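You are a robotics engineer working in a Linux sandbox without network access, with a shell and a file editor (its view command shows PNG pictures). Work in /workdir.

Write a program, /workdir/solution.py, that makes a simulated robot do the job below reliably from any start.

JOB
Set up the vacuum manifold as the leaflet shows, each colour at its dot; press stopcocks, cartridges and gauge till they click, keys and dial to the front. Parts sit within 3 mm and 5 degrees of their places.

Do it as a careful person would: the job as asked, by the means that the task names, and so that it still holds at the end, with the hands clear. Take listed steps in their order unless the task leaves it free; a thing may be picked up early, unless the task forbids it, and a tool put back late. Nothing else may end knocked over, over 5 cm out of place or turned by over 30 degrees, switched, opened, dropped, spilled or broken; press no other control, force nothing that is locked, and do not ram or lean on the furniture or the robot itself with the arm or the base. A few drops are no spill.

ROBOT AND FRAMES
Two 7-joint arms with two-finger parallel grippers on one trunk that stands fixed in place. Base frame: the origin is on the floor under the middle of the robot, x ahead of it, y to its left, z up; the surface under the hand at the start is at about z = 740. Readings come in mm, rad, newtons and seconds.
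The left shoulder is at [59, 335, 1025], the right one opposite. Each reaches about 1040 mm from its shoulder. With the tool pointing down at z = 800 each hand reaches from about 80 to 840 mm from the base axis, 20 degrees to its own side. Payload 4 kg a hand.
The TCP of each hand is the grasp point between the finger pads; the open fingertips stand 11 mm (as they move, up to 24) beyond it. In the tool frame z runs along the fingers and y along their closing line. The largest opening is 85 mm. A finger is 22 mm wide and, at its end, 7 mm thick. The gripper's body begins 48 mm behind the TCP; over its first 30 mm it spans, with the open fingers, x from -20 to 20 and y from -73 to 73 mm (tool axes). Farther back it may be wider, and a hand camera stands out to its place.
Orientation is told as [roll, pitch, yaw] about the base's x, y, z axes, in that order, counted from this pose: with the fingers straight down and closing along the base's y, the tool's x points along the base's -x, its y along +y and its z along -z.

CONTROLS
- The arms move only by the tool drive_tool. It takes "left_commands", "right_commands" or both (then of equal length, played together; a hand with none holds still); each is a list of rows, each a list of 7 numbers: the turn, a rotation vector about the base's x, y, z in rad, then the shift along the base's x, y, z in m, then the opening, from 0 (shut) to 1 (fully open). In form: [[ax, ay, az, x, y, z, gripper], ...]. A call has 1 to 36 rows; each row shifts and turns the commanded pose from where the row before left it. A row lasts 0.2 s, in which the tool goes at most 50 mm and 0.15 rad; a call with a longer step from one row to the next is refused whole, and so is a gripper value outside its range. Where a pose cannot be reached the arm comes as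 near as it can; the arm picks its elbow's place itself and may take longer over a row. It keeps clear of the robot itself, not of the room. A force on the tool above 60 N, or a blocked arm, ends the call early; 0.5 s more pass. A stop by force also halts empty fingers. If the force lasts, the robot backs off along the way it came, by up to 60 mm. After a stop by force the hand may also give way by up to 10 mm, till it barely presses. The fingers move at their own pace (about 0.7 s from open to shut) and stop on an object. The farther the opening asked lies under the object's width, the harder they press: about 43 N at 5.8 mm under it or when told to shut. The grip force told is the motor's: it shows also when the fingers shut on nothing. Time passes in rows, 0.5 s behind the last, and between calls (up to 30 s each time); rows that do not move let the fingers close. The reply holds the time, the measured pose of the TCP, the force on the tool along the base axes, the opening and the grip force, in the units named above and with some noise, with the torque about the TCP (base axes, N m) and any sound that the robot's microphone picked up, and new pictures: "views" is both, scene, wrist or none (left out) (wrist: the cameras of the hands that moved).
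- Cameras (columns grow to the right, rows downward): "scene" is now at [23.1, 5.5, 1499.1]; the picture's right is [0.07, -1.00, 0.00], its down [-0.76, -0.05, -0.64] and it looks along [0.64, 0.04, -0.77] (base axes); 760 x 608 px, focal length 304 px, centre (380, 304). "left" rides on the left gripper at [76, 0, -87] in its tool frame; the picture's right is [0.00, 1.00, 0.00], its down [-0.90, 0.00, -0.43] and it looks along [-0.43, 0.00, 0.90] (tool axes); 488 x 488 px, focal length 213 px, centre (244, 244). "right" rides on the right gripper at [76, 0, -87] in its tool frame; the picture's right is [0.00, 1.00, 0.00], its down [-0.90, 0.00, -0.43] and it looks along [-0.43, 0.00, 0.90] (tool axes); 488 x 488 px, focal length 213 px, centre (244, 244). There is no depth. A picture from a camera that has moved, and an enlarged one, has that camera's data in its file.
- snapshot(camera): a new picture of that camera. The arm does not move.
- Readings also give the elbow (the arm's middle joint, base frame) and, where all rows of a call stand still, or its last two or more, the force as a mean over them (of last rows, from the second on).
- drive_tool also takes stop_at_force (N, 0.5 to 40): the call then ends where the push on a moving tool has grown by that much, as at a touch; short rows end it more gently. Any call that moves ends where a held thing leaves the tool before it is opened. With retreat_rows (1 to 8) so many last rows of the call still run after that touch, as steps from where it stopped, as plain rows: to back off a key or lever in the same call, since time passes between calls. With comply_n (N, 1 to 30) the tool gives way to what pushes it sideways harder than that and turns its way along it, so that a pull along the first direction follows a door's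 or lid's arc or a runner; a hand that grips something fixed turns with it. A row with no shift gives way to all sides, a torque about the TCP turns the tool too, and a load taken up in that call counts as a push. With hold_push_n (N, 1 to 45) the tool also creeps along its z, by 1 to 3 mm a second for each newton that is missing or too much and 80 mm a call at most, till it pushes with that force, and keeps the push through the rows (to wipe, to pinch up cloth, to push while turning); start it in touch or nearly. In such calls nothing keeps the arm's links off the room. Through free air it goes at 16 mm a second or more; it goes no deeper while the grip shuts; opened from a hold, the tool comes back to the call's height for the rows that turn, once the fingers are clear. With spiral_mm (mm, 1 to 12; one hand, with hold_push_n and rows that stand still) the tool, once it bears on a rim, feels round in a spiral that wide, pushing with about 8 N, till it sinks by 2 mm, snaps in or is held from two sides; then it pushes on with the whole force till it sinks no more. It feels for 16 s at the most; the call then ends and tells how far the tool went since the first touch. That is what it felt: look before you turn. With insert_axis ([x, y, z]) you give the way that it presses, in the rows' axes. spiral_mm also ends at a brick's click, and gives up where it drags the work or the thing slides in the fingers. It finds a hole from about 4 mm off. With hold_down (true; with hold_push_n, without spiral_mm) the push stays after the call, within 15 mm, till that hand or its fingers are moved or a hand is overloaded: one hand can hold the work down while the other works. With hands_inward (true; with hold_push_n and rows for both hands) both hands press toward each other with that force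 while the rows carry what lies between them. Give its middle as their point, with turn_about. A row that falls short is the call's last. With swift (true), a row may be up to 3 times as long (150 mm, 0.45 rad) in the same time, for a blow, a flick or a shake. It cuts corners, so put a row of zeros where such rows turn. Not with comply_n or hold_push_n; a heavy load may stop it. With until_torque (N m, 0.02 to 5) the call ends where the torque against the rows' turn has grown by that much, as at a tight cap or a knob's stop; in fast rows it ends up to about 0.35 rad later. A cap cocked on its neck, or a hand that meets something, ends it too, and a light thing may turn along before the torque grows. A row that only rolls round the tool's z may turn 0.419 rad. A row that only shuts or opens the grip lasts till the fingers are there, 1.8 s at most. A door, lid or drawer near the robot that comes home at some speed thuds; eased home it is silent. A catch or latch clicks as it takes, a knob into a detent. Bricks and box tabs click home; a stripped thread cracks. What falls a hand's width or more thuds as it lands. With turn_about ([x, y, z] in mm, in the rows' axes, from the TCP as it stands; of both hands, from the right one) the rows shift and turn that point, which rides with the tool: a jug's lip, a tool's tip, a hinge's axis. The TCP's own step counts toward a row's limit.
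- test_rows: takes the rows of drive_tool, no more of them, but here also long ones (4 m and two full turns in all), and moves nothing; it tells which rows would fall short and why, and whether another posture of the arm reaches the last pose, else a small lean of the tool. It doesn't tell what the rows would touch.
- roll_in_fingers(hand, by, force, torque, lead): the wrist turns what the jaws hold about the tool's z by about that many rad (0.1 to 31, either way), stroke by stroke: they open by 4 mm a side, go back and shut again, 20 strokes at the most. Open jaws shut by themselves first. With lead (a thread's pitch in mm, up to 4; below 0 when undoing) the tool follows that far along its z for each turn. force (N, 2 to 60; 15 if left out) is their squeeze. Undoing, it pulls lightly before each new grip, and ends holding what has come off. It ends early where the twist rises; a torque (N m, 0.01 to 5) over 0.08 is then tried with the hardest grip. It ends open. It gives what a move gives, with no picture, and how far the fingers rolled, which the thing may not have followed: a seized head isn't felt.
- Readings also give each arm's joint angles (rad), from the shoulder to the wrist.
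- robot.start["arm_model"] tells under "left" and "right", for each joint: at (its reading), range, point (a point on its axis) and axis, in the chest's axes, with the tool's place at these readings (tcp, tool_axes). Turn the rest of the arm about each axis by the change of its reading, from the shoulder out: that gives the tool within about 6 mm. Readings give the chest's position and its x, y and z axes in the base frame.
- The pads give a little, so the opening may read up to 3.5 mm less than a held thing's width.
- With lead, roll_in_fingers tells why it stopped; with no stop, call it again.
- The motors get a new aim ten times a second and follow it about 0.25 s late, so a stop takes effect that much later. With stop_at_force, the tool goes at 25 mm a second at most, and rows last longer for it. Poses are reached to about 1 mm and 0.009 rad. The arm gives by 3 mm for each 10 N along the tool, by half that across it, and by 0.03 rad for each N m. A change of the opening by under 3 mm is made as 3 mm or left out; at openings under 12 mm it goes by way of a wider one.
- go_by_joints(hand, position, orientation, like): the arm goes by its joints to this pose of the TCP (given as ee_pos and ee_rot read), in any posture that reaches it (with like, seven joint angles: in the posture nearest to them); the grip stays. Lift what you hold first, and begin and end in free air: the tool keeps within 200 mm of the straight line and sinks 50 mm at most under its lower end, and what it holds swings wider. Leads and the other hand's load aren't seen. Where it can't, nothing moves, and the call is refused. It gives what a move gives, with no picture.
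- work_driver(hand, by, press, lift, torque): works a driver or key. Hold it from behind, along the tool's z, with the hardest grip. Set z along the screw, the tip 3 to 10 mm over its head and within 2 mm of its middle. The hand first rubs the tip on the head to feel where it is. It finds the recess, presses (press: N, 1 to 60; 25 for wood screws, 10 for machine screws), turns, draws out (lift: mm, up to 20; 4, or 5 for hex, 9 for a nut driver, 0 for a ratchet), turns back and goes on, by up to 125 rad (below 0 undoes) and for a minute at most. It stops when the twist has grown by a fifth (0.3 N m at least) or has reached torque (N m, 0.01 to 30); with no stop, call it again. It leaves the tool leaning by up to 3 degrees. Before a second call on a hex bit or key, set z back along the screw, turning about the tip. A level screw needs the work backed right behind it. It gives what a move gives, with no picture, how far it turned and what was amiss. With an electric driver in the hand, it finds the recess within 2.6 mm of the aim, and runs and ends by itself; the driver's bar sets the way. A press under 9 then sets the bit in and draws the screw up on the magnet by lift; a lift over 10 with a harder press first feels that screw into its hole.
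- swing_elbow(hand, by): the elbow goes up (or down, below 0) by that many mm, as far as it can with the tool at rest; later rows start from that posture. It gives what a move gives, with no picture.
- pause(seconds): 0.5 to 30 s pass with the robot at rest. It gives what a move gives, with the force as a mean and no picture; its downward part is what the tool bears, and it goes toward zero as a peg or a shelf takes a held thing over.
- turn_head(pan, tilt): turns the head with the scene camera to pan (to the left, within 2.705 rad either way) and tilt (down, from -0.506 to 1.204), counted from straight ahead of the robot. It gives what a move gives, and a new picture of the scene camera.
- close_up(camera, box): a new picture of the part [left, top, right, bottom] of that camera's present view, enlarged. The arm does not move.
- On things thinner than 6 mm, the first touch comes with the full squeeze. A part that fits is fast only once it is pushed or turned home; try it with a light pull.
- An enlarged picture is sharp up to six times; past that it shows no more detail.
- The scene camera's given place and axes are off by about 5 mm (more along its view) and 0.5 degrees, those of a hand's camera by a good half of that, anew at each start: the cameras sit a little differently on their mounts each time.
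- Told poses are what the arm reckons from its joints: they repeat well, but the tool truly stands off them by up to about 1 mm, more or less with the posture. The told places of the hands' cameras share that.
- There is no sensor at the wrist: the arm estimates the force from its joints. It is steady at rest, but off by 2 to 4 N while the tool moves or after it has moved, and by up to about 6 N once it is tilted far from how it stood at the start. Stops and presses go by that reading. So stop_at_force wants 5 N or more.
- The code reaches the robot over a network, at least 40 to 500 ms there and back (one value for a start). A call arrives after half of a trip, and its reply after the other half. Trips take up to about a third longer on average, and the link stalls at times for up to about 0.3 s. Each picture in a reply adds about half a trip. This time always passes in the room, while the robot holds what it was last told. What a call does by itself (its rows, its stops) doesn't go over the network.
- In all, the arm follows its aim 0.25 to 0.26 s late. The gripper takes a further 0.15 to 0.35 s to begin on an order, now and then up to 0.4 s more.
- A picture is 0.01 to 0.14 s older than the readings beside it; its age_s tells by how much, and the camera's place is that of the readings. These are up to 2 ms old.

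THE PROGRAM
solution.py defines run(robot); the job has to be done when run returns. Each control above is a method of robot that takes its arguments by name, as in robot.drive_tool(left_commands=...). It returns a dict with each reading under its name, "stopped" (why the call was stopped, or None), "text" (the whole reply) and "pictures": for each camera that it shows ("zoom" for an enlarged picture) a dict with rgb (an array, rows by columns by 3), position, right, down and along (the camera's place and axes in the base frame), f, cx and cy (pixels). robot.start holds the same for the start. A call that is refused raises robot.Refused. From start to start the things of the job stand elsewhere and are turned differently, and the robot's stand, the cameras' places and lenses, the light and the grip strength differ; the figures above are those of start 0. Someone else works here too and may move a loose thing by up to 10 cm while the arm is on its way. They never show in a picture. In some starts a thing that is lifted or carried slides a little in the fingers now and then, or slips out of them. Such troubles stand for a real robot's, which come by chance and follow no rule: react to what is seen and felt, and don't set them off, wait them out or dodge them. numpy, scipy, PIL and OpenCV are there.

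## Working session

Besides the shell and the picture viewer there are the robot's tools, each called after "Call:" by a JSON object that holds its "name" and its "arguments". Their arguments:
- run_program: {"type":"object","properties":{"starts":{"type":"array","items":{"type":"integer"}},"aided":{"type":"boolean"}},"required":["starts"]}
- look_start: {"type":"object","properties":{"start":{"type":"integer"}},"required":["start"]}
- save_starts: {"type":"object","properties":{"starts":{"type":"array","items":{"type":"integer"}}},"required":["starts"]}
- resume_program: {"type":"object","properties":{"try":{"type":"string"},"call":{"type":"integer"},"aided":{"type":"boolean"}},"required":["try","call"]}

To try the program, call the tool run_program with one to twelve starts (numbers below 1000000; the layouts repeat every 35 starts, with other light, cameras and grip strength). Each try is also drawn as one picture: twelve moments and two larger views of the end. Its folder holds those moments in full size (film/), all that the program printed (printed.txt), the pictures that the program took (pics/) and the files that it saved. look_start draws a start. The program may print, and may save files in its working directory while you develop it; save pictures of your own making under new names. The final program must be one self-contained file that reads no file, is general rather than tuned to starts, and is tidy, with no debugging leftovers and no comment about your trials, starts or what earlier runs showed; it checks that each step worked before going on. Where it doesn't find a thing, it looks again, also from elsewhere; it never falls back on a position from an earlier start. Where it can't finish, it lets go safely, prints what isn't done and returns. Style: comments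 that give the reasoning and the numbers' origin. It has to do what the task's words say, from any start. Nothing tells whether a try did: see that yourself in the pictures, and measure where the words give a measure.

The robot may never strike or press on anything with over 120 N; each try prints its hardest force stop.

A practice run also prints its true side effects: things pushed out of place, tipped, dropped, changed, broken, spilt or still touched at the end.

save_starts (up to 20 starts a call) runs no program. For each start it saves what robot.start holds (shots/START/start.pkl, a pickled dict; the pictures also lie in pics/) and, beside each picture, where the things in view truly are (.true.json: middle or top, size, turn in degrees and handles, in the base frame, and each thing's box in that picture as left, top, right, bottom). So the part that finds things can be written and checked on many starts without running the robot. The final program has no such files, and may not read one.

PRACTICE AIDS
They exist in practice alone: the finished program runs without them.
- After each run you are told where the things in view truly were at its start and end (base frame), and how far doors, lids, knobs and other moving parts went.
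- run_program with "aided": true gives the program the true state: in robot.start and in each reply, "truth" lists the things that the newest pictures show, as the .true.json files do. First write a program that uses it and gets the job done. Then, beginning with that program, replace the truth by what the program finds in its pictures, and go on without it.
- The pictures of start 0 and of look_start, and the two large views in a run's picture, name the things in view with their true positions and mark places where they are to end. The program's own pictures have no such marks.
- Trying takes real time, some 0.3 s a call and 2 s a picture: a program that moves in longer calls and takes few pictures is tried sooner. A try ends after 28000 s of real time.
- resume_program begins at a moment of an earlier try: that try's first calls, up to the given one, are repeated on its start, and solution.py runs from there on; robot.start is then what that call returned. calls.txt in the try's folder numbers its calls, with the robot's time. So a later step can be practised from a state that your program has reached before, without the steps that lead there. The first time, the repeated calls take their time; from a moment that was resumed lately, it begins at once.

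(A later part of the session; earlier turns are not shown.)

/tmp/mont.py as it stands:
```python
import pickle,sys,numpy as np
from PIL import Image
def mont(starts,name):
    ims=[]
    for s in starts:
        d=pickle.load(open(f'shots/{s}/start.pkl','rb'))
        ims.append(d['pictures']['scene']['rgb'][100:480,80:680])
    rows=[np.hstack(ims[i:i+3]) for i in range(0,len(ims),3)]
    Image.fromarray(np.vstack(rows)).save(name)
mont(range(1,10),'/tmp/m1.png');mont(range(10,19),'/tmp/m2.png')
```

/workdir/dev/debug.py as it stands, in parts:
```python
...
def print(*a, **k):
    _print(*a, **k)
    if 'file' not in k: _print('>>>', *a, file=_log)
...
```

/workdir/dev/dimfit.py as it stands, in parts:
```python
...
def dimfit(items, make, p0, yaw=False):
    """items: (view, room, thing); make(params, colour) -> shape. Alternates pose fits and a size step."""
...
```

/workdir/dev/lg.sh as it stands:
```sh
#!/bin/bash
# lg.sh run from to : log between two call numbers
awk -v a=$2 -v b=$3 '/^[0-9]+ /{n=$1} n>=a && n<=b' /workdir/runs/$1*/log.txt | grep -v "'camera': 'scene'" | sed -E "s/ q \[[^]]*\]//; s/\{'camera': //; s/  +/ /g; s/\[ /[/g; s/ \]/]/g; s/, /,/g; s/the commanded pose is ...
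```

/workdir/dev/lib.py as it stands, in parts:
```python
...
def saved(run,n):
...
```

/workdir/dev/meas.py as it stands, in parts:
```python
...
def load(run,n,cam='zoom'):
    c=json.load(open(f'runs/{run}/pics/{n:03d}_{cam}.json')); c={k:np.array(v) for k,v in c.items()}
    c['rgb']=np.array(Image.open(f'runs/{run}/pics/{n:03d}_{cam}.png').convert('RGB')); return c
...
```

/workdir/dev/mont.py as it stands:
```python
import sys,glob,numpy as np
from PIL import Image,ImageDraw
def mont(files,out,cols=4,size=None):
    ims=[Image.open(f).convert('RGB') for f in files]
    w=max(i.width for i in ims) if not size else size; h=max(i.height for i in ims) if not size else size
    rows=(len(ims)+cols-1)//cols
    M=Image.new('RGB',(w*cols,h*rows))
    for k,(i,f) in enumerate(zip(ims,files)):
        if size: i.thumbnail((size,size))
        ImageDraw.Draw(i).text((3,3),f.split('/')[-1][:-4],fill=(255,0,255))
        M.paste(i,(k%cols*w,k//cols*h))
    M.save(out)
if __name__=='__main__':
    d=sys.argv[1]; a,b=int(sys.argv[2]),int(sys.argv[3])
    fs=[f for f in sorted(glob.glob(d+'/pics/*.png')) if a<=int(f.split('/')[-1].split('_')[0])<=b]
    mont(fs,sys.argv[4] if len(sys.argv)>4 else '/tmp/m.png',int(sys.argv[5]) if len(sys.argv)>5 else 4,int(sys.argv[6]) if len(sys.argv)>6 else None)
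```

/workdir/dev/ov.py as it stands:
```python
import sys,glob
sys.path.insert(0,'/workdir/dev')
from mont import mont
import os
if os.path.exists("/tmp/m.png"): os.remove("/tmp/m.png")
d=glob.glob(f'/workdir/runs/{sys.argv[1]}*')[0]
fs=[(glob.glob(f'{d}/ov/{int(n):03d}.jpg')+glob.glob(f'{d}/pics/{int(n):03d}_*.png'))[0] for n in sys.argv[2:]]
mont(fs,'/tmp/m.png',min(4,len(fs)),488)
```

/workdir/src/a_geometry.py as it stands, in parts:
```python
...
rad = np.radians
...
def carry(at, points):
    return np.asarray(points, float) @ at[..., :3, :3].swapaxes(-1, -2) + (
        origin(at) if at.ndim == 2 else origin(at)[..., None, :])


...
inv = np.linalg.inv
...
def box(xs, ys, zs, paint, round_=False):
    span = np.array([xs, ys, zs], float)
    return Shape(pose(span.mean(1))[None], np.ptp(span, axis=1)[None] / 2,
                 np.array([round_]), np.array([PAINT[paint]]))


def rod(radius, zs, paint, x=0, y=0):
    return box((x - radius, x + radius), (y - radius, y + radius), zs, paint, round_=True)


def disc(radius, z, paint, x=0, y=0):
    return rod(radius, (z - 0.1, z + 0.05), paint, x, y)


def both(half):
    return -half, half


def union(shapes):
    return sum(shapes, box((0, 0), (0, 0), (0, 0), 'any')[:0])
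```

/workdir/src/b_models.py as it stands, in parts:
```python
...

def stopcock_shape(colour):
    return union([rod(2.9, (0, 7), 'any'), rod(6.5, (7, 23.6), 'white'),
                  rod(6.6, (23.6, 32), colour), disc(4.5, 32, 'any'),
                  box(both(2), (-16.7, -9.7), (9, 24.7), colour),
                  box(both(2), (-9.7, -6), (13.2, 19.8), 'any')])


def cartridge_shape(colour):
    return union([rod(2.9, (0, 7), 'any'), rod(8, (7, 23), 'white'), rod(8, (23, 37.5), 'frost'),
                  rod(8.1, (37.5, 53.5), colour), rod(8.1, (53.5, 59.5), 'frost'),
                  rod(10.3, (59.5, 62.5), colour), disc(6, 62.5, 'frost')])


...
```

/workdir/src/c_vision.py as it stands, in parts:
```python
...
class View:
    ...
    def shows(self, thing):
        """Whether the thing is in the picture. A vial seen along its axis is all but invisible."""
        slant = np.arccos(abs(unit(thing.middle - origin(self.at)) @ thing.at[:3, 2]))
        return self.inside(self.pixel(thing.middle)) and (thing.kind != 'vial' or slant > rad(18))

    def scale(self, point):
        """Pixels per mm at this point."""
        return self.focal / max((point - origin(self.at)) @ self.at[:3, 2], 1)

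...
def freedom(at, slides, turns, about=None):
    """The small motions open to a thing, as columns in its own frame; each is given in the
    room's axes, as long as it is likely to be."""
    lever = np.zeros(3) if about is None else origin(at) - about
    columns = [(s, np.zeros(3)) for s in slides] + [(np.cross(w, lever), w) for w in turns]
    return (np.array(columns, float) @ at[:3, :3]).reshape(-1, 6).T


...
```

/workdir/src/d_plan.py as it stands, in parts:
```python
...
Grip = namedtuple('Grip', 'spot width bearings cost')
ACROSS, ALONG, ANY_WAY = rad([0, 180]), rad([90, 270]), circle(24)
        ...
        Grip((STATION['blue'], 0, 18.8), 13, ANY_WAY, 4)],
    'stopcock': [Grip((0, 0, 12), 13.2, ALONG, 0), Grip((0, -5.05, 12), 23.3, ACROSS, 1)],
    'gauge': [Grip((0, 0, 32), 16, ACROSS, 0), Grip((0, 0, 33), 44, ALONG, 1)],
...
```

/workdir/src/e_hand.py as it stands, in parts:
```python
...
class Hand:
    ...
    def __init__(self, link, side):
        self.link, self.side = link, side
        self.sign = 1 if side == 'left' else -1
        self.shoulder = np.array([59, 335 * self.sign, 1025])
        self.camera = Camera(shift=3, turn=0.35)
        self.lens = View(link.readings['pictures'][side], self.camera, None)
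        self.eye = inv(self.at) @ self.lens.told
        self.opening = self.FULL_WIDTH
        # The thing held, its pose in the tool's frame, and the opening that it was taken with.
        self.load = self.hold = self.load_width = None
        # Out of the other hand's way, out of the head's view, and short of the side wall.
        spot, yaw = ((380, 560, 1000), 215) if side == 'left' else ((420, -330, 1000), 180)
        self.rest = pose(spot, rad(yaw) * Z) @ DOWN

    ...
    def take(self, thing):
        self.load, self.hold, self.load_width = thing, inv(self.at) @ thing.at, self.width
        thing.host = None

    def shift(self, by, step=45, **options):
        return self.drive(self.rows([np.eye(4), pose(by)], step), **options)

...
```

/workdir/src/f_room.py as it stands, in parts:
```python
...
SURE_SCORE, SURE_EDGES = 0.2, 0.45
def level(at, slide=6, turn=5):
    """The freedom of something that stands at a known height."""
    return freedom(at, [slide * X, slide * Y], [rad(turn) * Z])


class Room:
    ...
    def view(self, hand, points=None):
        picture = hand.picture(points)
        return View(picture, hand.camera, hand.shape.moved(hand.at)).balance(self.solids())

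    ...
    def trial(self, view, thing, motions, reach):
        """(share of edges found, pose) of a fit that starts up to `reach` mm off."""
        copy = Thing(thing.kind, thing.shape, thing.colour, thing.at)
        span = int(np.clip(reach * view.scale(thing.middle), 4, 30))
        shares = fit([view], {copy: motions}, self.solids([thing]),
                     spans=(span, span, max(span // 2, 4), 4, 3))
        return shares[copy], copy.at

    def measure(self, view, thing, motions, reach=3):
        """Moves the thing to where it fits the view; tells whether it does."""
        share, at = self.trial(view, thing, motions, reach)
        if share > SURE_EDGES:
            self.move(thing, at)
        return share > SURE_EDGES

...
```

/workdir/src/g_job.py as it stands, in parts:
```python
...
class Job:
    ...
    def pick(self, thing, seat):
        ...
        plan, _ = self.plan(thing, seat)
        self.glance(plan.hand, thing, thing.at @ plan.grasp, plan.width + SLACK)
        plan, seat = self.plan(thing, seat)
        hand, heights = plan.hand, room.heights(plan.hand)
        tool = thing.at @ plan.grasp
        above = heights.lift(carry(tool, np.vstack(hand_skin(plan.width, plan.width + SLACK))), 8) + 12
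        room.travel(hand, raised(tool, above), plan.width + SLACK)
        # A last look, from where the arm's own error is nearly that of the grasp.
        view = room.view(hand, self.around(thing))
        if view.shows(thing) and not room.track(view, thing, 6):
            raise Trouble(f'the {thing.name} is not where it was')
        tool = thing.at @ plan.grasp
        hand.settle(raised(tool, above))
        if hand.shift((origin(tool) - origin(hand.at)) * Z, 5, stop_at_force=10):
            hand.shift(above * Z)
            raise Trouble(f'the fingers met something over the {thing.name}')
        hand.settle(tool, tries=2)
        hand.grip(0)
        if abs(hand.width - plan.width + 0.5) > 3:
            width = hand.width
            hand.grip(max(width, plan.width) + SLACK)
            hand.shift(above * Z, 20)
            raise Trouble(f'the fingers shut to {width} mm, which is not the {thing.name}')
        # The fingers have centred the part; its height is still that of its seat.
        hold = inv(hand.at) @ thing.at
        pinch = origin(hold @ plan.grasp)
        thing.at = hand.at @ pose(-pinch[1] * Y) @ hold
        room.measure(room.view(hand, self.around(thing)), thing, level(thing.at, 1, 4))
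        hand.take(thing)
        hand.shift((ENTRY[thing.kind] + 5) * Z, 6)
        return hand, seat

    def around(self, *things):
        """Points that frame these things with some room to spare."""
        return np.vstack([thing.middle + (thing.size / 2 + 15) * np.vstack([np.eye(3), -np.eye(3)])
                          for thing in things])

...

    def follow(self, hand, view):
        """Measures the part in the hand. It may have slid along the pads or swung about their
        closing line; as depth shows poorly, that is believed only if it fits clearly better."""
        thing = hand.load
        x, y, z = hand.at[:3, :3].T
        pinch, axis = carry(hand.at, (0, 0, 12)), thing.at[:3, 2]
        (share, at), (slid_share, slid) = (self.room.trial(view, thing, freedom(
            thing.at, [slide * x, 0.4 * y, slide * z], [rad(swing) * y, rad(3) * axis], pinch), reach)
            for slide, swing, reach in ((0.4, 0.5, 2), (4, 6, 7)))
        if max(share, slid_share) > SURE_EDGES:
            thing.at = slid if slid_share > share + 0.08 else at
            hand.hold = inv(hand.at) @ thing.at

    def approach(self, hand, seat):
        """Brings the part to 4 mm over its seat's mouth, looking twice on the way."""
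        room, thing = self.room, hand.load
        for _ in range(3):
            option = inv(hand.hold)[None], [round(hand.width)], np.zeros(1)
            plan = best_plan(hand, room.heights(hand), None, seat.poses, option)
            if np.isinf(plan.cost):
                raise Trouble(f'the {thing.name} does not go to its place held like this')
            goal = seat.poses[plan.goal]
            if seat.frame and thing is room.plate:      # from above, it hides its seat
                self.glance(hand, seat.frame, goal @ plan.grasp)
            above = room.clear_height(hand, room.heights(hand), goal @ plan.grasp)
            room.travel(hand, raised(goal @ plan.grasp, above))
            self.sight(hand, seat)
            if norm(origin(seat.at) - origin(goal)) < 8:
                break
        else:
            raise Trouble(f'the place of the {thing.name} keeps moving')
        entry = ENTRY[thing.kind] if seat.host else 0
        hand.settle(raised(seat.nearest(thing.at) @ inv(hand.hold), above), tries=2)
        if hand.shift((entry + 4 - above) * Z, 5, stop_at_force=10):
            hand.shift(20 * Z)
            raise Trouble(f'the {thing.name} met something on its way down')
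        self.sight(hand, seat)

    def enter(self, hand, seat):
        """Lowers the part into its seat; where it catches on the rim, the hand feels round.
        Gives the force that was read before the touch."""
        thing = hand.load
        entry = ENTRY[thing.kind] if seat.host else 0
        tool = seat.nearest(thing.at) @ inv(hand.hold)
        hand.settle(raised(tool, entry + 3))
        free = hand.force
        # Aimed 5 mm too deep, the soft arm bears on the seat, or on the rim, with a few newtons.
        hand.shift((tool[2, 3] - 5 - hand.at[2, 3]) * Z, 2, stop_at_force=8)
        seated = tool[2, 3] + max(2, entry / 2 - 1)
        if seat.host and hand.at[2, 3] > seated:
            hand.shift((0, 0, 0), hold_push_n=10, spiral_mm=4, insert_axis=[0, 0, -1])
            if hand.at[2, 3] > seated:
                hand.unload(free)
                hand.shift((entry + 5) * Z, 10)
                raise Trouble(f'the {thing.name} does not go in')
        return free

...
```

```bash
cd /workdir; n=$(grep -n "install green stopcock" runs/019*/log.txt | cut -d: -f1); c=$(head -$n runs/019*/log.txt | grep -E "^[0-9]+ " | tail -1 | cut -d' ' -f1); echo $c; dev/lg.sh 019 $((c-18)) $((c+26)) | cut -c1-165; ls runs/019*/ov/*.jpg | tail -18 | xargs -n1 basename | tr '\n' ' '
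```

```text
187
169 t318 l drive 1 [-0.7 -0.5 -0.4] at [775.7,373.8,790.3] F [1.4,1.4,-1.0] w 66.6 0.1
170 t319 l drive 1 [0.2 1.2 0.4] at [776.3,375.9,791.6] F [1.6,1.1,-0.7] w 66.6 0.0
171 t320 l drive 1 [-0.4 -0.9 -0.9] at [775.4,374.6,790.0] F [1.7,1.5,-0.6] w 66.6 0.1
172 t321 l drive 5 [0. 0. -21.5] at [775.7,375.1,768.9] F [2.8,2.1,2.3] w 66.6 0.0
173 t323 l drive 1 [0. 0. 0.] at [775.6,375.0,769.0] F [2.7,2.3,1.8] w 57.9 42.3
174 close_up 'left','box': [0,0,488,488]}
 fit plate q0.87 d [0.1 0. 0.] [0. 0. -0.] at [776.1 376.9 740.] 76.6 | err [0.1 -2.1 0.] yaw -0 tilt 0/0
175 t324 l drive 2 [0. 0. 10.] at [775.9,375.0,779.2] F [1.6,1.2,-1.6] w 57.9 42.4
== approach left cpu28
176 t330 l drive 25 [-224.3 -137.2 120.3] at [552.2,237.9,898.5] F [1.5,0.8,-1.9] w 57.9 42.5
177 snapshot 'left'}
 fit base q0.76 d [-0.6 0.7 0.] [0. 0. -0.1] at [560.9 89.9 740.] -171.7 | err [0. -0.5 0.5] yaw 0 tilt 0/0
178 t334 l drive 13 [11.3 -148.4 -30.5] at [562.5,88.6,867.9] F [1.8,2.0,-1.6] w 57.9 42.4
179 close_up 'left','box': [0,0,488,488]}
 fit plate q0.88 d [-0.5 -0.8 -0.3] [-0.1 0.4 0.1] at [560.1 87.6 838.6] -171.7 | err [0.2 -1.4 -0.4] yaw 0 tilt 0/0
 fit plate q0.88 d [-0.8 -0.8 -0.6] [-0.1 0.5 0.1] at [559.8 87.6 838.3] -171.7 | err [-0.1 -1.4 -0.7] yaw 0 tilt 0/0
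180 t335 l drive 1 [0.7 2.3 0.4] at [563.4,91.2,867.6] F [2.9,0.8,-2.6] w 57.9 42.5
181 t336 l drive 3 [0. 0. -11.] at [563.5,91.2,856.7] F [2.4,0.9,-2.3] w 57.9 42.1
182 close_up 'left','box': [0,0,488,488]}
 fit plate q0.89 d [-0.4 0.1 -0.] [0. -0. 0.1] at [561. 90.4 827.3] -171.6 | err [-0.1 -0.7 0.4] yaw 0 tilt 0/1
 fit plate q0.89 d [-0.5 0.1 -0.1] [0. -0. 0.1] at [560.8 90.4 827.2] -171.6 | err [-0.2 -0.7 0.3] yaw 0 tilt 0/1
== enter left cpu29
183 t339 l drive 7 [0. 0. -13.3] at [563.7,90.8,848.3] F [0.6,0.8,-1.0] w 57.9 42.0 stopped in row 7 (left hand): the force on the tool changed by as much as was ask
184 t340 l drive 1 [0. 0. 0.] at [563.5,90.9,848.3] F [1.8,2.0,-1.2] w 66.6 0.0
185 t341 l drive 2 [0. 0. 22.5] at [563.6,90.8,871.2] F [0.5,1.3,-2.6] w 66.6 0.1
>>> plate clicked False
== check left plate cpu29
186 t344 l drive 11 [-52.7 49.1 61.8] at [510.5,140.3,932.2] F [0.3,1.2,0.0] w 66.6 0.0
187 close_up 'left','box': [175,97,412,334]}
 fit base q0.61 d [-0.7 -0.1 0.] [0. 0. 0.1] at [560.2 89.9 740.] -171.5 | err [-0.7 -0.6 0.5] yaw 0 tilt 0/0
 fit plate q0.89 d [0.3 0.5 -1.1] [0.9 0.3 0.] at [560.5 90.4 817.9] -171.5 | err [-0.4 -0.8 -1.1] yaw 0 tilt 1/0
>>> plate [-0.4 -0.5 -1.1] [-0.9 -0.2 0.] 1.0
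== install green stopcock cpu30
== pick green stopcock cpu30
== plan green stopcock cpu30
 plan left cost 0.5 width 13.2 lean 8 direct
188 t348 l drive 13 [46.3 -245.8 -107.7] at [557.8,-105.8,824.9] F [0.5,0.3,0.9] w 21.1 0.1
189 snapshot 'left'}
 fit green stopcock q0.98 d [-1.2 1.7 0.] [0. 0. -1.] at [610.6 -54.3 748.5] -96.0 | err [-0.5 0.3 -0.5] yaw -1 tilt 0/0
== plan green stopcock cpu30
 plan left cost 0.5 width 13.2 lean 8 direct
190 t350 l drive 7 [49.6 51.9 -6.7] at [606.7,-53.6,817.1] F [0.4,1.3,1.1] w 21.1 0.1
191 close_up 'left','box': [167,179,329,341]}
 fit green stopcock q0.72 d [0. -0.7 0.] [0. 0. 1.2] at [610.6 -55. 748.5] -94.7 | err [-0.5 -0.6 -0.5] yaw 0 tilt 0/0
192 t351 l drive 1 [0.7 -1.1 1.1] at [607.5,-54.6,818.6] F [0.8,1.1,1.2] w 21.1 0.1
193 t353 l drive 7 [0. 0. -32.4] at [607.0,-54.5,786.2] F [1.6,0.9,0.2] w 21.1 0.1
194 t354 l drive 1 [0. 0. 0.] at [607.1,-54.4,786.4] F [1.4,0.9,0.3] w 13.4 42.9
195 close_up 'left','box': [168,198,330,360]}
 fit green stopcock q0.73 d [0.3 -0.1 0.] [-0. 0. 0.3] at [611. -54.8 748.5] -94.5 | err [-0.1 -1.4 -0.5] yaw 1 tilt 0/0
196 t356 l drive 3 [0. 0. 12.] at [607.6,-54.7,798.7] F [2.1,-1.0,0.1] w 13.4 42.2
== approach left cpu30
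197 t361 l drive 24 [-27.9 151.4 99.2] at [580.0,97.2,897.9] F [-1.1,1.9,-0.4] w 13.4 42.5
198 close_up 'left','box': [166,179,328,341]}
 fit plate q0.78 d [0.9 -0.5 0.] [0. 0. -0.] at [561.1 89.4 819.] -171.6 | err [0.1 -1.6 0.] yaw 0 tilt 0/0
 fit green stopcock q0.71 d [0.4 -0.1 -0.] [0. 0. 0.1] at [580.6 93.3 860.] -171.2 | err [-0.1 -1.7 0.] yaw -0 tilt 0/0
 fit green stopcock q0.90 d [0.6 -1.5 3.2] [0.2 0. -0.1] at [580.8 91.9 863.2] -171.3 | err [0.2 -3.2 3.3] yaw -0 tilt 1/0
199 t362 l drive 1 [0.1 0.7 -3.2] at [579.7,97.9,894.6] F [-1.1,1.6,-0.2] w 13.4 43.0
200 t364 l drive 3 [0. 0. -11.] at [579.9,97.6,883.8] F [0.3,1.4,0.1] w 13.4 42.8
201 close_up 'left','box': [166,180,328,342]}
 fit plate q0.73 d [0. -0. 0.] [0. 0. 0.1] at [561.2 89.4 819.] -171.5 | err [0.2 -1.6 0.] yaw 0 tilt 0/0
 fit green stopcock q0.88 d [0.4 -0.3 0.1] [-0.5 -0.1 -0.] at [581.4 91.7 849.3] -171.9 | err [0.6 -3. 3.3] yaw 0 tilt 1/0
 fit green stopcock q0.83 d [0.4 -0.7 0.5] [-1. -0.1 0.] at [581.4 91.3 849.7] -171.8 | err [0.6 -3.3 3.6] yaw 0 tilt 1/0
== enter left cpu31
202 t365 l drive 1 [-0.1 0.2 -1.3] at [580.0,97.3,882.9] F [0.0,1.8,-0.2] w 13.4 42.5
203 t366 l drive 8 [0. 0. -15.4] at [579.7,96.8,881.6] F [0.6,0.0,1.2] w 13.4 43.2 stopped in row 4 (left hand): the force on the tool changed by as much as was aske
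204 t383 l drive 1 [0. 0. 0.] at [578.5,95.9,876.7] F [1.9,-3.2,10.3] w 13.4 42.7 the left tool went since the first touch: [-1.2,-0.9,-4.7]
205 t384 l drive 1 [0.5 -1.4 6.6] at [578.2,96.7,877.2] F [3.7,-2.1,0.7] w 13.4 43.0
206 t385 l drive 2 [0. 0. 12.] at [577.0,96.7,889.8] F [0.9,0.4,1.6] w 13.4 42.7
>>> the green stopcock does not go in
== approach left cpu31
207 t387 l drive 5 [2.8 1.1 4.8] at [579.8,98.2,894.2] F [0.5,0.4,1.4] w 13.4 42.9
208 close_up 'left','box': [166,178,328,340]}
 fit plate q0.68 d [-1.1 -0.7 0.] [0. 0. 0.] at [560.1 88.6 819.] -171.5 | err [0.1 -1.4 0.] yaw 1 tilt 0/0
 fit green stopcock q0.88 d [-0.3 0.2 0.1] [-0. -0. -0.] at [581. 92.8 859.8] -171.0 | err [0.2 -3.1 3.8] yaw 0 tilt 0/0
 fit green stopcock q0.88 d [-0.3 0.4 0.5] [0.9 0.1 0.] at [581. 93.1 860.1] -170.9 | err [0.2 -3.1 4.2] yaw 0 tilt 1/0
209 t388 l drive 1 [-0.9 -1.3 0.3] at [579.9,97.0,894.6] F [-0.2,1.2,1.4] w 13.4 43.2
210 t388 l drive 1 [-1. -0.1 -0.1] at [578.9,96.7,894.9] F [0.4,1.6,1.0] w 13.4 43.0
211 t390 l drive 3 [0. 0. -11.] at [578.2,96.9,883.4] F [1.6,1.2,1.0] w 13.4 42.8
212 close_up 'left','box': [164,180,326,342]}
 fit plate q0.67 d [-0.1 0.1 0.] [0. 0. 0.3] at [560. 88.7 819.] -171.2 | err [-0. -1.3 0.] yaw 1 tilt 0/0
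 fit green stopcock q0.88 d [0.4 -0.5 0.1] [-0.3 -0. 0.1] at [579.6 91. 849.1] -171.3 | err [0.8 -2.8 3.1] yaw -0 tilt 1/0
 fit green stopcock q0.86 d [0.4 -0.9 0.6] [-0.7 -0.1 0.1] at [579.6 90.6 849.6] -171.4 | err [0.9 -3.1 3.5] yaw -0 tilt 1/0
== enter left cpu31
213 t392 l drive 9 [0. 0. -16.] at [578.7,96.2,876.9] F [1.5,1.5,0.6] w 13.4 42.8 stopped in row 8 (left hand): the force on the tool changed by as much as was asked
179.jpg 182.jpg 187.jpg 189.jpg 191.jpg 195.jpg 198.jpg 201.jpg 208.jpg 212.jpg 218.jpg 221.jpg 226.jpg 229.jpg 237.jpg 240.jpg 245.jpg 248.jpg 
```

```bash
cd /workdir; grep -h "since the first touch" runs/019*/log.txt | cut -c1-330; cat > /tmp/a.py <<'E'
exec(open('/workdir/dev/dimfit.py').read())
import json
I=[]
for n in (189,191,195):
    v,room=saved('019',n); I+=[(v,room,t) for t in room.stopcocks if v.shows(t) and v.scale(t.middle)>1.2 and t.colour!='black' and room.trial(v,t,level(t.at,2,3),3)[0]>.6]
mk=lambda p,c: union([rod(2.9,(0,7),'any'),rod(p[0],(7,p[2]),'white'),rod(p[1],(p[2],p[3]),c),disc(4.5,p[3],'any'),box(both(p[4]),(p[5],p[6]),(p[7],p[8]),c),box(both(2),(p[6],-6),(13.2,19.8),'any')])
dimfit(I,mk,[6.5,6.6,23.6,32,2,-16.7,-9.7,9,24.7],True)
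d=json.load(open(glob.glob('/workdir/shots/0/pics/*scene*.true.json')[0])); print([(x['name'],x['size'],x['foot_top_z']) for x in d['things'][6:10]])
E
python3 /tmp/a.py; python3 dev/ov.py 019 191 195 201 187
```

```text
160 t304 l drive 1 [0. 0. 0.] at [554.0, 88.6, 818.2] F [3.6, 1.3, -2.4] w 57.9 42.7 the left tool went since the first touch: [-5.9, -0.9, -4.0] stopped in row 1 (left hand): it sank and bears again, or is held from two sides; the commanded pose is now the measured one
204 t383 l drive 1 [0. 0. 0.] at [578.5, 95.9, 876.7] F [1.9, -3.2, 10.3] w 13.4 42.7 the left tool went since the first touch: [-1.2, -0.9, -4.7]
214 t409 l drive 1 [0. 0. 0.] at [580.6, 97.9, 877.1] F [0.3, -2.9, 6.4] w 13.4 43.3 the left tool went since the first touch: [1.7, 1.8, 0.2]
223 t426 l drive 1 [0. 0. 0.] at [577.8, 96.3, 876.9] F [3.9, -1.0, -0.4] w 13.4 42.7 the left tool went since the first touch: [-3.3, 1.0, -4.5] stopped in row 1 (left hand): it sank and bears again, or is held from two sides; the commanded pose is now the measured one
233 t452 l drive 1 [0. 0. 0.] at [580.8, 97.3, 876.8] F [-0.8, -2.7, 8.0] w 13.4 43.0 the left tool went since the first touch: [2.0, 1.1, 0.1]
242 t468 l drive 1 [0. 0. 0.] at [577.7, 96.5, 876.9] F [1.8, 1.2, 0.4] w 13.4 42.6 the left tool went since the first touch: [-2.9, 0.9, -4.1] stopped in row 1 (left hand): it sank and bears again, or is held from two sides; the commanded pose is now the measured one
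250 t478 l drive 1 [0. 0. 0.] at [579.2, 96.2, 876.8] F [0.8, -0.2, 2.3] w 13.4 42.8 the left tool went since the first touch: [-0.2, -0.4, -4.9] stopped in row 1 (left hand): it sank and bears again, or is held from two sides; the commanded pose is now the measured one
[  6.77   6.78  23.05  31.82   1.93 -16.82 -10.29   8.94  24.38] q 0.84 8
[  6.78   6.78  23.1   31.87   1.94 -16.74 -10.13   9.17  24.62] q 0.92 8
[  6.8    6.79  23.05  31.82   1.94 -16.69  -9.96   9.31  24.71] q 0.93 8
[  6.78   6.79  23.07  31.86   1.94 -16.64  -9.89   9.52  24.87] q 0.92 8
[('glass chamber', [226.0, 58.0, 70.0], [740.0, 810.0]), ('manifold top plate', [226.0, 58.0, 28.0], [740.0, 768.0]), ('red luer stopcock', [14.0, 24.0, 32.0], [748.0, 781.0]), ('red silica cartridge', [21.0, 20.0, 62.0], [748.0, 811.0])]
```

View /tmp/m.png

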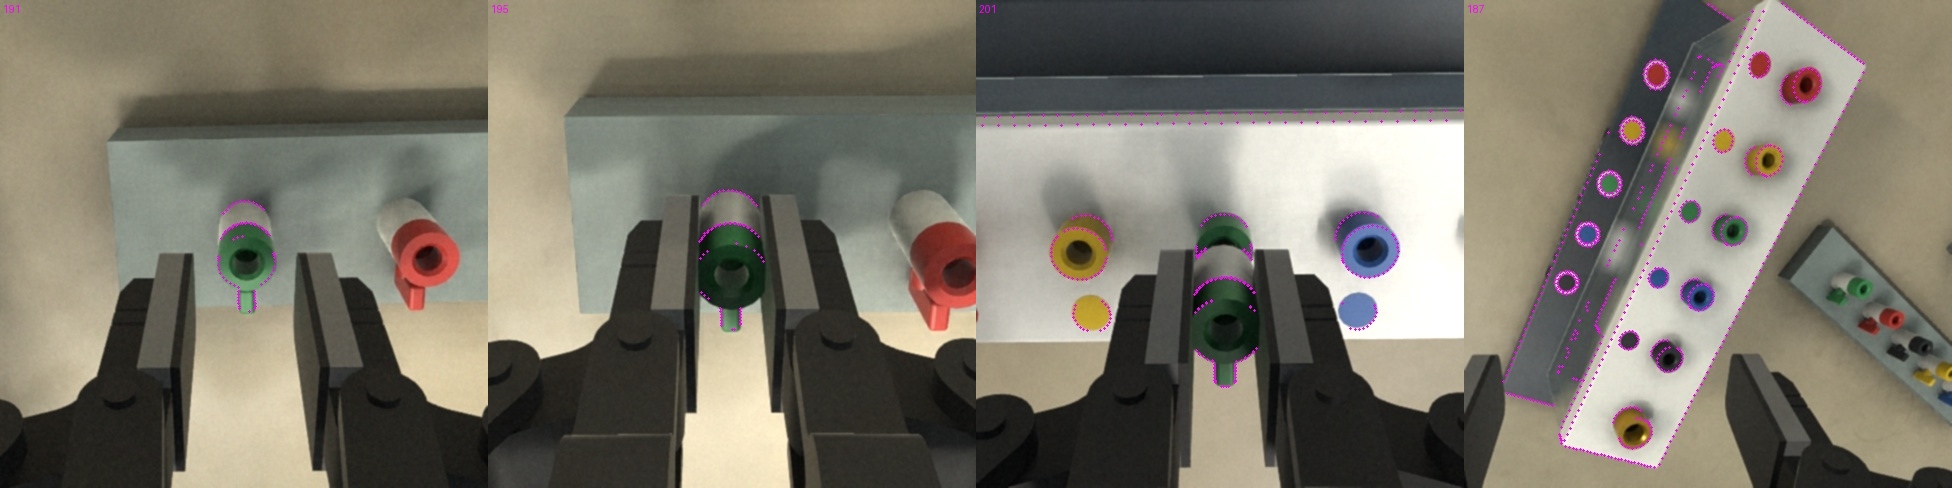

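```bash
cd /workdir; python3 - <<'E'
p='src/b_models.py'; s=open(p).read()
a=s.index("def stopcock_shape"); b=s.index("def cartridge_shape")
s=s[:a]+'''def stopcock_shape(colour):
    return union([rod(2.9, (0, 7), 'any'), rod(6.8, (7, 23), 'white'),
                  rod(6.8, (23, 31.9), colour), disc(4.5, 31.9, 'any'),
                  box(both(2), (-16.7, -9.9), (9.3, 24.8), colour),
                  box(both(2), (-9.9, -6), (13.2, 19.8), 'any')])


'''+s[b:]
open(p,'w').write(s)
p='src/d_plan.py'; s=open(p).read()
s=s.replace("Grip((0, 0, 12), 13.2, ALONG, 0), Grip((0, -5.05, 12), 23.3, ACROSS, 1)","Grip((0, 0, 12), 13.6, ALONG, 0), Grip((0, -4.95, 12), 23.5, ACROSS, 1)")
open(p,'w').write(s)

p='src/g_job.py'; s=open(p).read()
s=s.replace('''        room.measure(room.view(hand, self.around(thing)), thing, level(thing.at, 1, 4))
        hand.take(thing)
''','''        view = room.view(hand, self.around(thing))
        room.measure(view, thing, level(thing.at, 1, 4))
        hand.take(thing)
        hand.seeming = inv(thing.at) @ self.slid(hand, view, 4, 5, reach=2)[1]
''')
a=s.index("    def follow"); b=s.index("    def approach")
s=s[:a]+'''    def slid(self, hand, view, slide, swing, reach):
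        """A fit of the part in the hand, which may have slid along the pads by about so many mm
        and swung about their closing line by about so many degrees."""
        thing, (x, y, z) = hand.load, hand.at[:3, :3].T
        motions = freedom(thing.at, [slide * x, 0.3 * y, slide * z],
                          [rad(swing) * y, rad(2) * thing.at[:3, 2]], carry(hand.at, (0, 0, 12)))
        return self.room.trial(view, thing, motions, reach)

    def follow(self, hand, view):
        """Keeps track of the part in the hand. Its depth shows poorly, so it is compared with
        how it seemed when it was taken, and a slide is believed only if it fits clearly better."""
        thing = hand.load
        thing.at = hand.at @ hand.hold @ hand.seeming
        share, at = self.slid(hand, view, 0.3, 0.4, reach=1.5)
        wide_share, wide = self.slid(hand, view, 4, 5, reach=7)
        if max(share, wide_share) > SURE_EDGES:
            hand.hold = inv(hand.at) @ (wide if wide_share > share + 0.1 else at) @ inv(hand.seeming)
        thing.at = hand.at @ hand.hold

'''+s[b:]
s=s.replace('''        seated = tool[2, 3] + max(2, entry / 2 - 1)
        if seat.host and hand.at[2, 3] > seated:
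            hand.shift((0, 0, 0), hold_push_n=10, spiral_mm=4, insert_axis=[0, 0, -1])
            if hand.at[2, 3] > seated:
''','''        if seat.host and hand.at[2, 3] > tool[2, 3] + 2.5:
            hand.shift((0, 0, 0), hold_push_n=10, spiral_mm=4, insert_axis=[0, 0, -1])
            if hand.at[2, 3] > tool[2, 3] + entry / 2:
''')
open(p,'w').write(s)
p='src/e_hand.py'; s=open(p).read()
s=s.replace('''        # The thing held, its pose in the tool's frame, and the opening that it was taken with.
        self.load = self.hold = self.load_width = None
''','''        # The thing held, its pose in the tool's frame, the opening that it was taken with, and
        # how far off that pose it seemed to the camera then.
        self.load = self.hold = self.load_width = self.seeming = None
''')
open(p,'w').write(s)
E
dev/build.sh dev/debug.py; dev/lg.sh 019 148 163 | cut -c1-165
```

```text
1648 solution.py
148 t278 l drive 8 [0. 0. -37.8] at [531.5,304.9,804.1] F [1.9,2.2,1.6] w 66.9 0.0
149 t280 l drive 1 [0. 0. 0.] at [531.3,305.0,804.6] F [1.5,2.3,1.6] w 57.9 43.0
150 close_up 'left','box': [0,0,488,488]}
 fit chamber q0.87 d [0.5 0.2 0.] [0. 0. -0.] at [532. 305.7 740.] 61.7 | err [-2. -4.3 0.] yaw 180 tilt 0/0
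151 t281 l drive 3 [0. 0. 12.] at [531.1,305.1,816.4] F [0.8,2.5,-3.4] w 57.9 42.4
== approach left cpu26
152 t285 l drive 16 [28.8 -215.8 76.2] at [560.1,89.8,892.3] F [2.3,1.6,-4.6] w 57.9 42.2
153 close_up 'left','box': [0,0,488,488]}
 fit base q0.68 d [-0. 0.4 0.] [0. 0. 0.2] at [560.9 89.6 740.] -171.7 | err [0. -0.9 0.5] yaw 0 tilt 0/0
 fit chamber q0.57 d [0.5 -0.2 0.3] [0.1 -0.4 0.1] at [562. 89.7 828.] 8.2 | err [-4.5 -1.5 0.] yaw -180 tilt 1/0
 fit chamber q0.59 d [1.3 -0.1 0.5] [0. -0.3 0.1] at [562.8 89.8 828.2] 8.2 | err [-3.6 -1.4 0.2] yaw -180 tilt 1/0
154 t287 l drive 1 [-0.2 0.2 -0.] at [560.0,89.3,892.4] F [1.6,1.1,-5.2] w 57.9 42.6
155 t288 l drive 1 [-0.1 0.7 -0.1] at [560.0,90.5,891.8] F [1.3,0.9,-5.3] w 57.9 42.1
156 t291 l drive 13 [0. 0. -63.] at [560.1,90.2,829.3] F [1.4,2.0,-4.6] w 57.9 42.2
157 close_up 'left','box': [0,0,488,488]}
 fit base q0.75 d [-0.1 -0.4 0.] [0. 0. -0.] at [560.8 89.1 740.] -171.7 | err [-0.1 -1.3 0.5] yaw 0 tilt 0/0
 fit chamber q0.62 d [0. -0.1 0.2] [-0. 0.1 0.1] at [561. 89.8 765.2] 8.3 | err [-3.8 -2.3 0.2] yaw -180 tilt 0/1
 fit chamber q0.67 d [1.3 0.2 0.7] [-0.1 0.5 0.] at [562.2 90.1 765.7] 8.3 | err [-2.4 -2. 0.7] yaw -180 tilt 1/1
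== enter left cpu27
158 t292 l drive 1 [-0.5 -0.5 -1.2] at [560.1,89.6,829.0] F [0.9,1.2,-4.2] w 57.9 42.2
159 t294 l drive 8 [0. 0. -15.9] at [559.8,89.6,822.2] F [0.5,1.2,-1.0] w 57.9 42.6 stopped in row 7 (left hand): the force on the tool changed by as much as was ask
160 t304 l drive 1 [0. 0. 0.] at [554.0,88.6,818.2] F [3.6,1.3,-2.4] w 57.9 42.7 the left tool went since the first touch: [-5.9,-0.9,-4.0] stopped in row 1 (left ha
161 t305 l drive 1 [0. 0. 0.] at [554.0,88.6,818.3] F [2.0,1.4,1.0] w 66.6 0.1
162 t306 l drive 4 [0. 0. 38.6] at [554.1,88.4,857.6] F [1.7,0.2,0.5] w 66.6 0.2
>>> chamber clicked False
== check left chamber cpu27
163 t309 l drive 11 [6.7 0.7 31.4] at [560.8,89.2,888.3] F [1.2,1.7,-0.6] w 66.6 0.0
```

Call:
{"name": "run_program", "arguments": {"starts": [0], "aided": true}}

```text
start 0: the program ran to its end; ended at 899 s after 458 calls; force stops 0; side effects: vm tube black is still touched; picture: runs/020_start0/film.png
truly, at the start (base frame, mm): manifold base middle [551.0, 89.0, 759.0], turned -172.0 degrees; red catch vial middle [768.0, -178.0, 766.0], turned -8.0 degrees; yellow catch vial middle [843.0, 216.0, 766.0], turned -2.0 degrees; green catch vial middle [815.0, -82.0, 766.0], turned -72.0 degrees; blue catch vial middle [746.0, 172.0, 766.0], turned -84.0 degrees; black catch vial middle [768.0, 107.0, 766.0], turned 121.0 degrees; glass chamber middle [534.0, 310.0, 775.0], turned -118.0 degrees; manifold top plate middle [776.0, 379.0, 754.0], turned 77.0 degrees; red luer stopcock middle [602.0, -95.0, 765.0], turned -95.0 degrees; red silica cartridge middle [697.0, -345.0, 780.0], turned -94.0 degrees; yellow luer stopcock middle [595.0, -179.0, 765.0], turned -95.0 degrees; yellow silica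 cartridge middle [702.0, -261.0, 780.0], turned -94.0 degrees; green luer stopcock middle [606.0, -54.0, 765.0], turned -95.0 degrees; green silica cartridge middle [705.0, -219.0, 780.0], turned -94.0 degrees; blue luer stopcock middle [592.0, -221.0, 765.0], turned -95.0 degrees; blue silica cartridge middle [707.0, -177.0, 780.0], turned -94.0 degrees
truly, at the end (base frame, mm): manifold base middle [551.0, 87.0, 759.0], turned -171.0 degrees; red catch vial middle [648.0, 102.0, 787.0], turned 15.0 degrees; yellow catch vial middle [614.0, 97.0, 787.0], turned 41.0 degrees; green catch vial middle [581.0, 92.0, 787.0], turned -98.0 degrees; blue catch vial middle [547.0, 86.0, 787.0], turned -173.0 degrees; black catch vial middle [514.0, 80.0, 787.0], turned 153.0 degrees; glass chamber middle [561.0, 88.0, 789.0], turned -171.0 degrees; manifold top plate middle [326.0, 578.0, 885.0], turned -23.0 degrees; red luer stopcock middle [242.0, 607.0, 903.0], turned -23.0 degrees; red silica cartridge middle [697.0, -345.0, 780.0], turned -94.0 degrees; yellow luer stopcock middle [274.0, 593.0, 904.0], turned -23.0 degrees; yellow silica cartridge middle [702.0, -261.0, 780.0], turned -94.0 degrees; green luer stopcock middle [305.0, 580.0, 905.0], turned -23.0 degrees; green silica cartridge middle [705.0, -219.0, 780.0], turned -94.0 degrees; blue luer stopcock middle [336.0, 567.0, 905.0], turned -27.0 degrees; blue silica cartridge middle [707.0, -177.0, 780.0], turned -94.0 degrees
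blue vial clicked False
blue vial [-0.5  0.3 -0.4] [-0.   0.2  0. ] 0.2
red vial clicked False
red vial [ 0.1 -0.1  0.9] [ 0.2 -0.2  0. ] 0.3
black vial clicked False
black vial [-0.3 -0.2  0.5] [0.5 0.1 0. ] 0.5
green vial clicked False
green vial [-0.3 -0.2  1.1] [ 0.1  0.2 -0. ] 0.2
yellow vial clicked False
yellow vial [0.3 0.1 0.1] [ 0.3 -0.1 -0. ] 0.3
chamber clicked False
chamber [-0.3 -0.2  0.8] [-0.6  0.5 -0.5] 0.9
plate clicked False
plate [ 0.4 -0.1 -1.5] [-0.9 -0.3  0.2] 1.0
green stopcock clicked True
green stopcock [ 0.4 -0.4 -0.4] [-0.5  0.3  2.3] 2.4
red stopcock clicked True
red stopcock [-0.  -0.4 -0.3] [-0.7  0.3  2.2] 2.4
black stopcock clicked True
black stopcock [ 0.2 -0.6 -0.3] [-0.3  0.5  2.3] 2.4
yellow stopcock clicked True
yellow stopcock [-0.5 -0.1 -0.2] [-0.4 -0.3  0.7] 0.9
blue stopcock clicked True
blue stopcock [-0.  -0.2  0.9] [-0.5 -0.1 -4.1] 4.1
the gauge does not go in
gauge clicked True
gauge [-0.  -0.3 -0.3] [-0.3 -0.4 -4.9] 5.0
black cartridge clicked False
the black cartridge does not show in its place
moved: base
moved: base
the left hand did not get there (None)
the left hand did not get there (None)
the left hand did not get there (None)
gave up on the black cartridge
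Traceback (most recent call last):
  File "solution.py", line 1647, in run
    try: _run(robot)
         ~~~~^^^^^^^
  File "solution.py", line 1564, in run
    job.room.park()
    ~~~~~~~~~~~~~^^
  File "solution.py", line 1074, in park
    self.travel(hand, hand.rest)
    ~~~~~~~~~~~^^^^^^^^^^^^^^^^^
  File "solution.py", line 1068, in travel
    raise Trouble(f'the {hand.side} hand did not get there ({stopped})')
<run_path>.Trouble: the left hand did not get there (None)
```

```bash
cd /workdir; cat > dev/at.sh <<'E'
#!/bin/bash
# at.sh run "pattern" : call numbers at which the pattern occurs in the log
awk -v p="$2" '/^[0-9]+ /{n=$1} $0 ~ p {print n": "$0}' /workdir/runs/$1*/log.txt | cut -c1-${3:-150}
E
chmod +x dev/at.sh; dev/at.sh 020 "== install|>>>|   plan|heard" 110 | sed -n '28,200p' | sed -E 's/ +/ /g' | grep -v "cpu" | awk '!/plan/ || $0!=last {print} {last=$0}' | head -70
```

```text
136: plan left cost 0.0 width 58 lean 0 direct
157: >>> chamber clicked False
159: >>> chamber [-0.3 -0.2 0.8] [-0.6 0.5 -0.5] 0.9
159: plan left cost 1.7 width 58 lean 15 direct
161: plan left cost 1.6 width 58 lean 15 direct
177: >>> plate clicked False
179: >>> plate [ 0.4 -0.1 -1.5] [-0.9 -0.3 0.2] 1.0
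179: plan left cost 0.5 width 13.6 lean 8 direct
181: plan left cost 0.5 width 13.6 lean 8 direct
201: 201 t388 l drive 2 [-0.7 0.3 -3. ] at [578.9, 95.1, 874.9] F [-2.7, 3.1, 32.0] w 13.4 43.0 heard: snap
204: >>> green stopcock clicked True
206: >>> green stopcock [ 0.4 -0.4 -0.4] [-0.5 0.3 2.3] 2.4
206: plan left cost 0.6 width 13.6 lean 15 direct
208: plan left cost 0.6 width 13.6 lean 15 direct
225: 225 t440 l drive 2 [-0.8 -0.2 -3. ] at [647.9, 105.5, 876.6] F [-2.4, -0.3, 18.7] w 13.4 42.7 heard: snap
229: >>> red stopcock clicked True
231: >>> red stopcock [-0. -0.4 -0.3] [-0.7 0.3 2.2] 2.4
231: plan left cost 0.8 width 13.6 lean 15 direct
233: plan left cost 0.8 width 13.6 lean 15 direct
262: 262 t488 l drive 2 [-0.9 0.6 -3. ] at [513.2, 84.7, 876.2] F [-2.7, 1.6, 28.1] w 13.4 43.0 heard: snap
265: >>> black stopcock clicked True
267: >>> black stopcock [ 0.2 -0.6 -0.3] [-0.3 0.5 2.3] 2.4
267: plan right cost 1.7 width 23.5 lean 15 direct
270: plan right cost 1.7 width 23.5 lean 15 direct
292: 292 t548 r drive 2 [-0.2 1.1 -3. ] at [611.0, 101.4, 876.7] F [-4.2, 2.1, 15.6] w 23.7 42.8 heard: snap
296: >>> yellow stopcock clicked True
298: >>> yellow stopcock [-0.5 -0.1 -0.2] [-0.4 -0.3 0.7] 0.9
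298: plan right cost 4.1 width 23.5 lean 8 direct
300: plan right cost 4.1 width 23.5 lean 8 direct
322: 322 t604 r drive 2 [-0.5 -0.3 -3. ] at [550.3, 94.4, 875.4] F [-1.9, -1.5, 26.8] w 24.0 42.8 heard: snap
326: >>> blue stopcock clicked True
328: >>> blue stopcock [-0. -0.2 0.9] [-0.5 -0.1 -4.1] 4.1
328: plan right cost 0.0 width 16 lean 0 direct
330: plan right cost 0.0 width 16 lean 0 direct
350: >>> the gauge does not go in
360: 360 t674 r drive 2 [-0.4 -0.1 -3. ] at [474.8, 77.7, 898.2] F [-4.5, -1.4, 13.5] w 16.0 43.0 heard: snap
363: >>> gauge clicked True
365: >>> gauge [-0. -0.3 -0.3] [-0.3 -0.4 -4.9] 5.0
365: plan right cost 0.1 width 20.6 lean 8 direct
367: plan right cost 0.1 width 20.6 lean 8 direct
396: >>> black cartridge clicked False
398: >>> the black cartridge does not show in its place
398: plan left cost 0.0 width 20.6 lean 0 direct
403: >>> moved: base
410: plan left cost 0.0 width 20.6 lean 0 direct
412: plan left cost 0.0 width 20.6 lean 0 direct
425: >>> moved: base
441: >>> the left hand did not get there (None)
442: >>> the left hand did not get there (None)
457: >>> the left hand did not get there (None)
457: >>> gave up on the black cartridge
458: >>> Traceback (most recent call last):
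```

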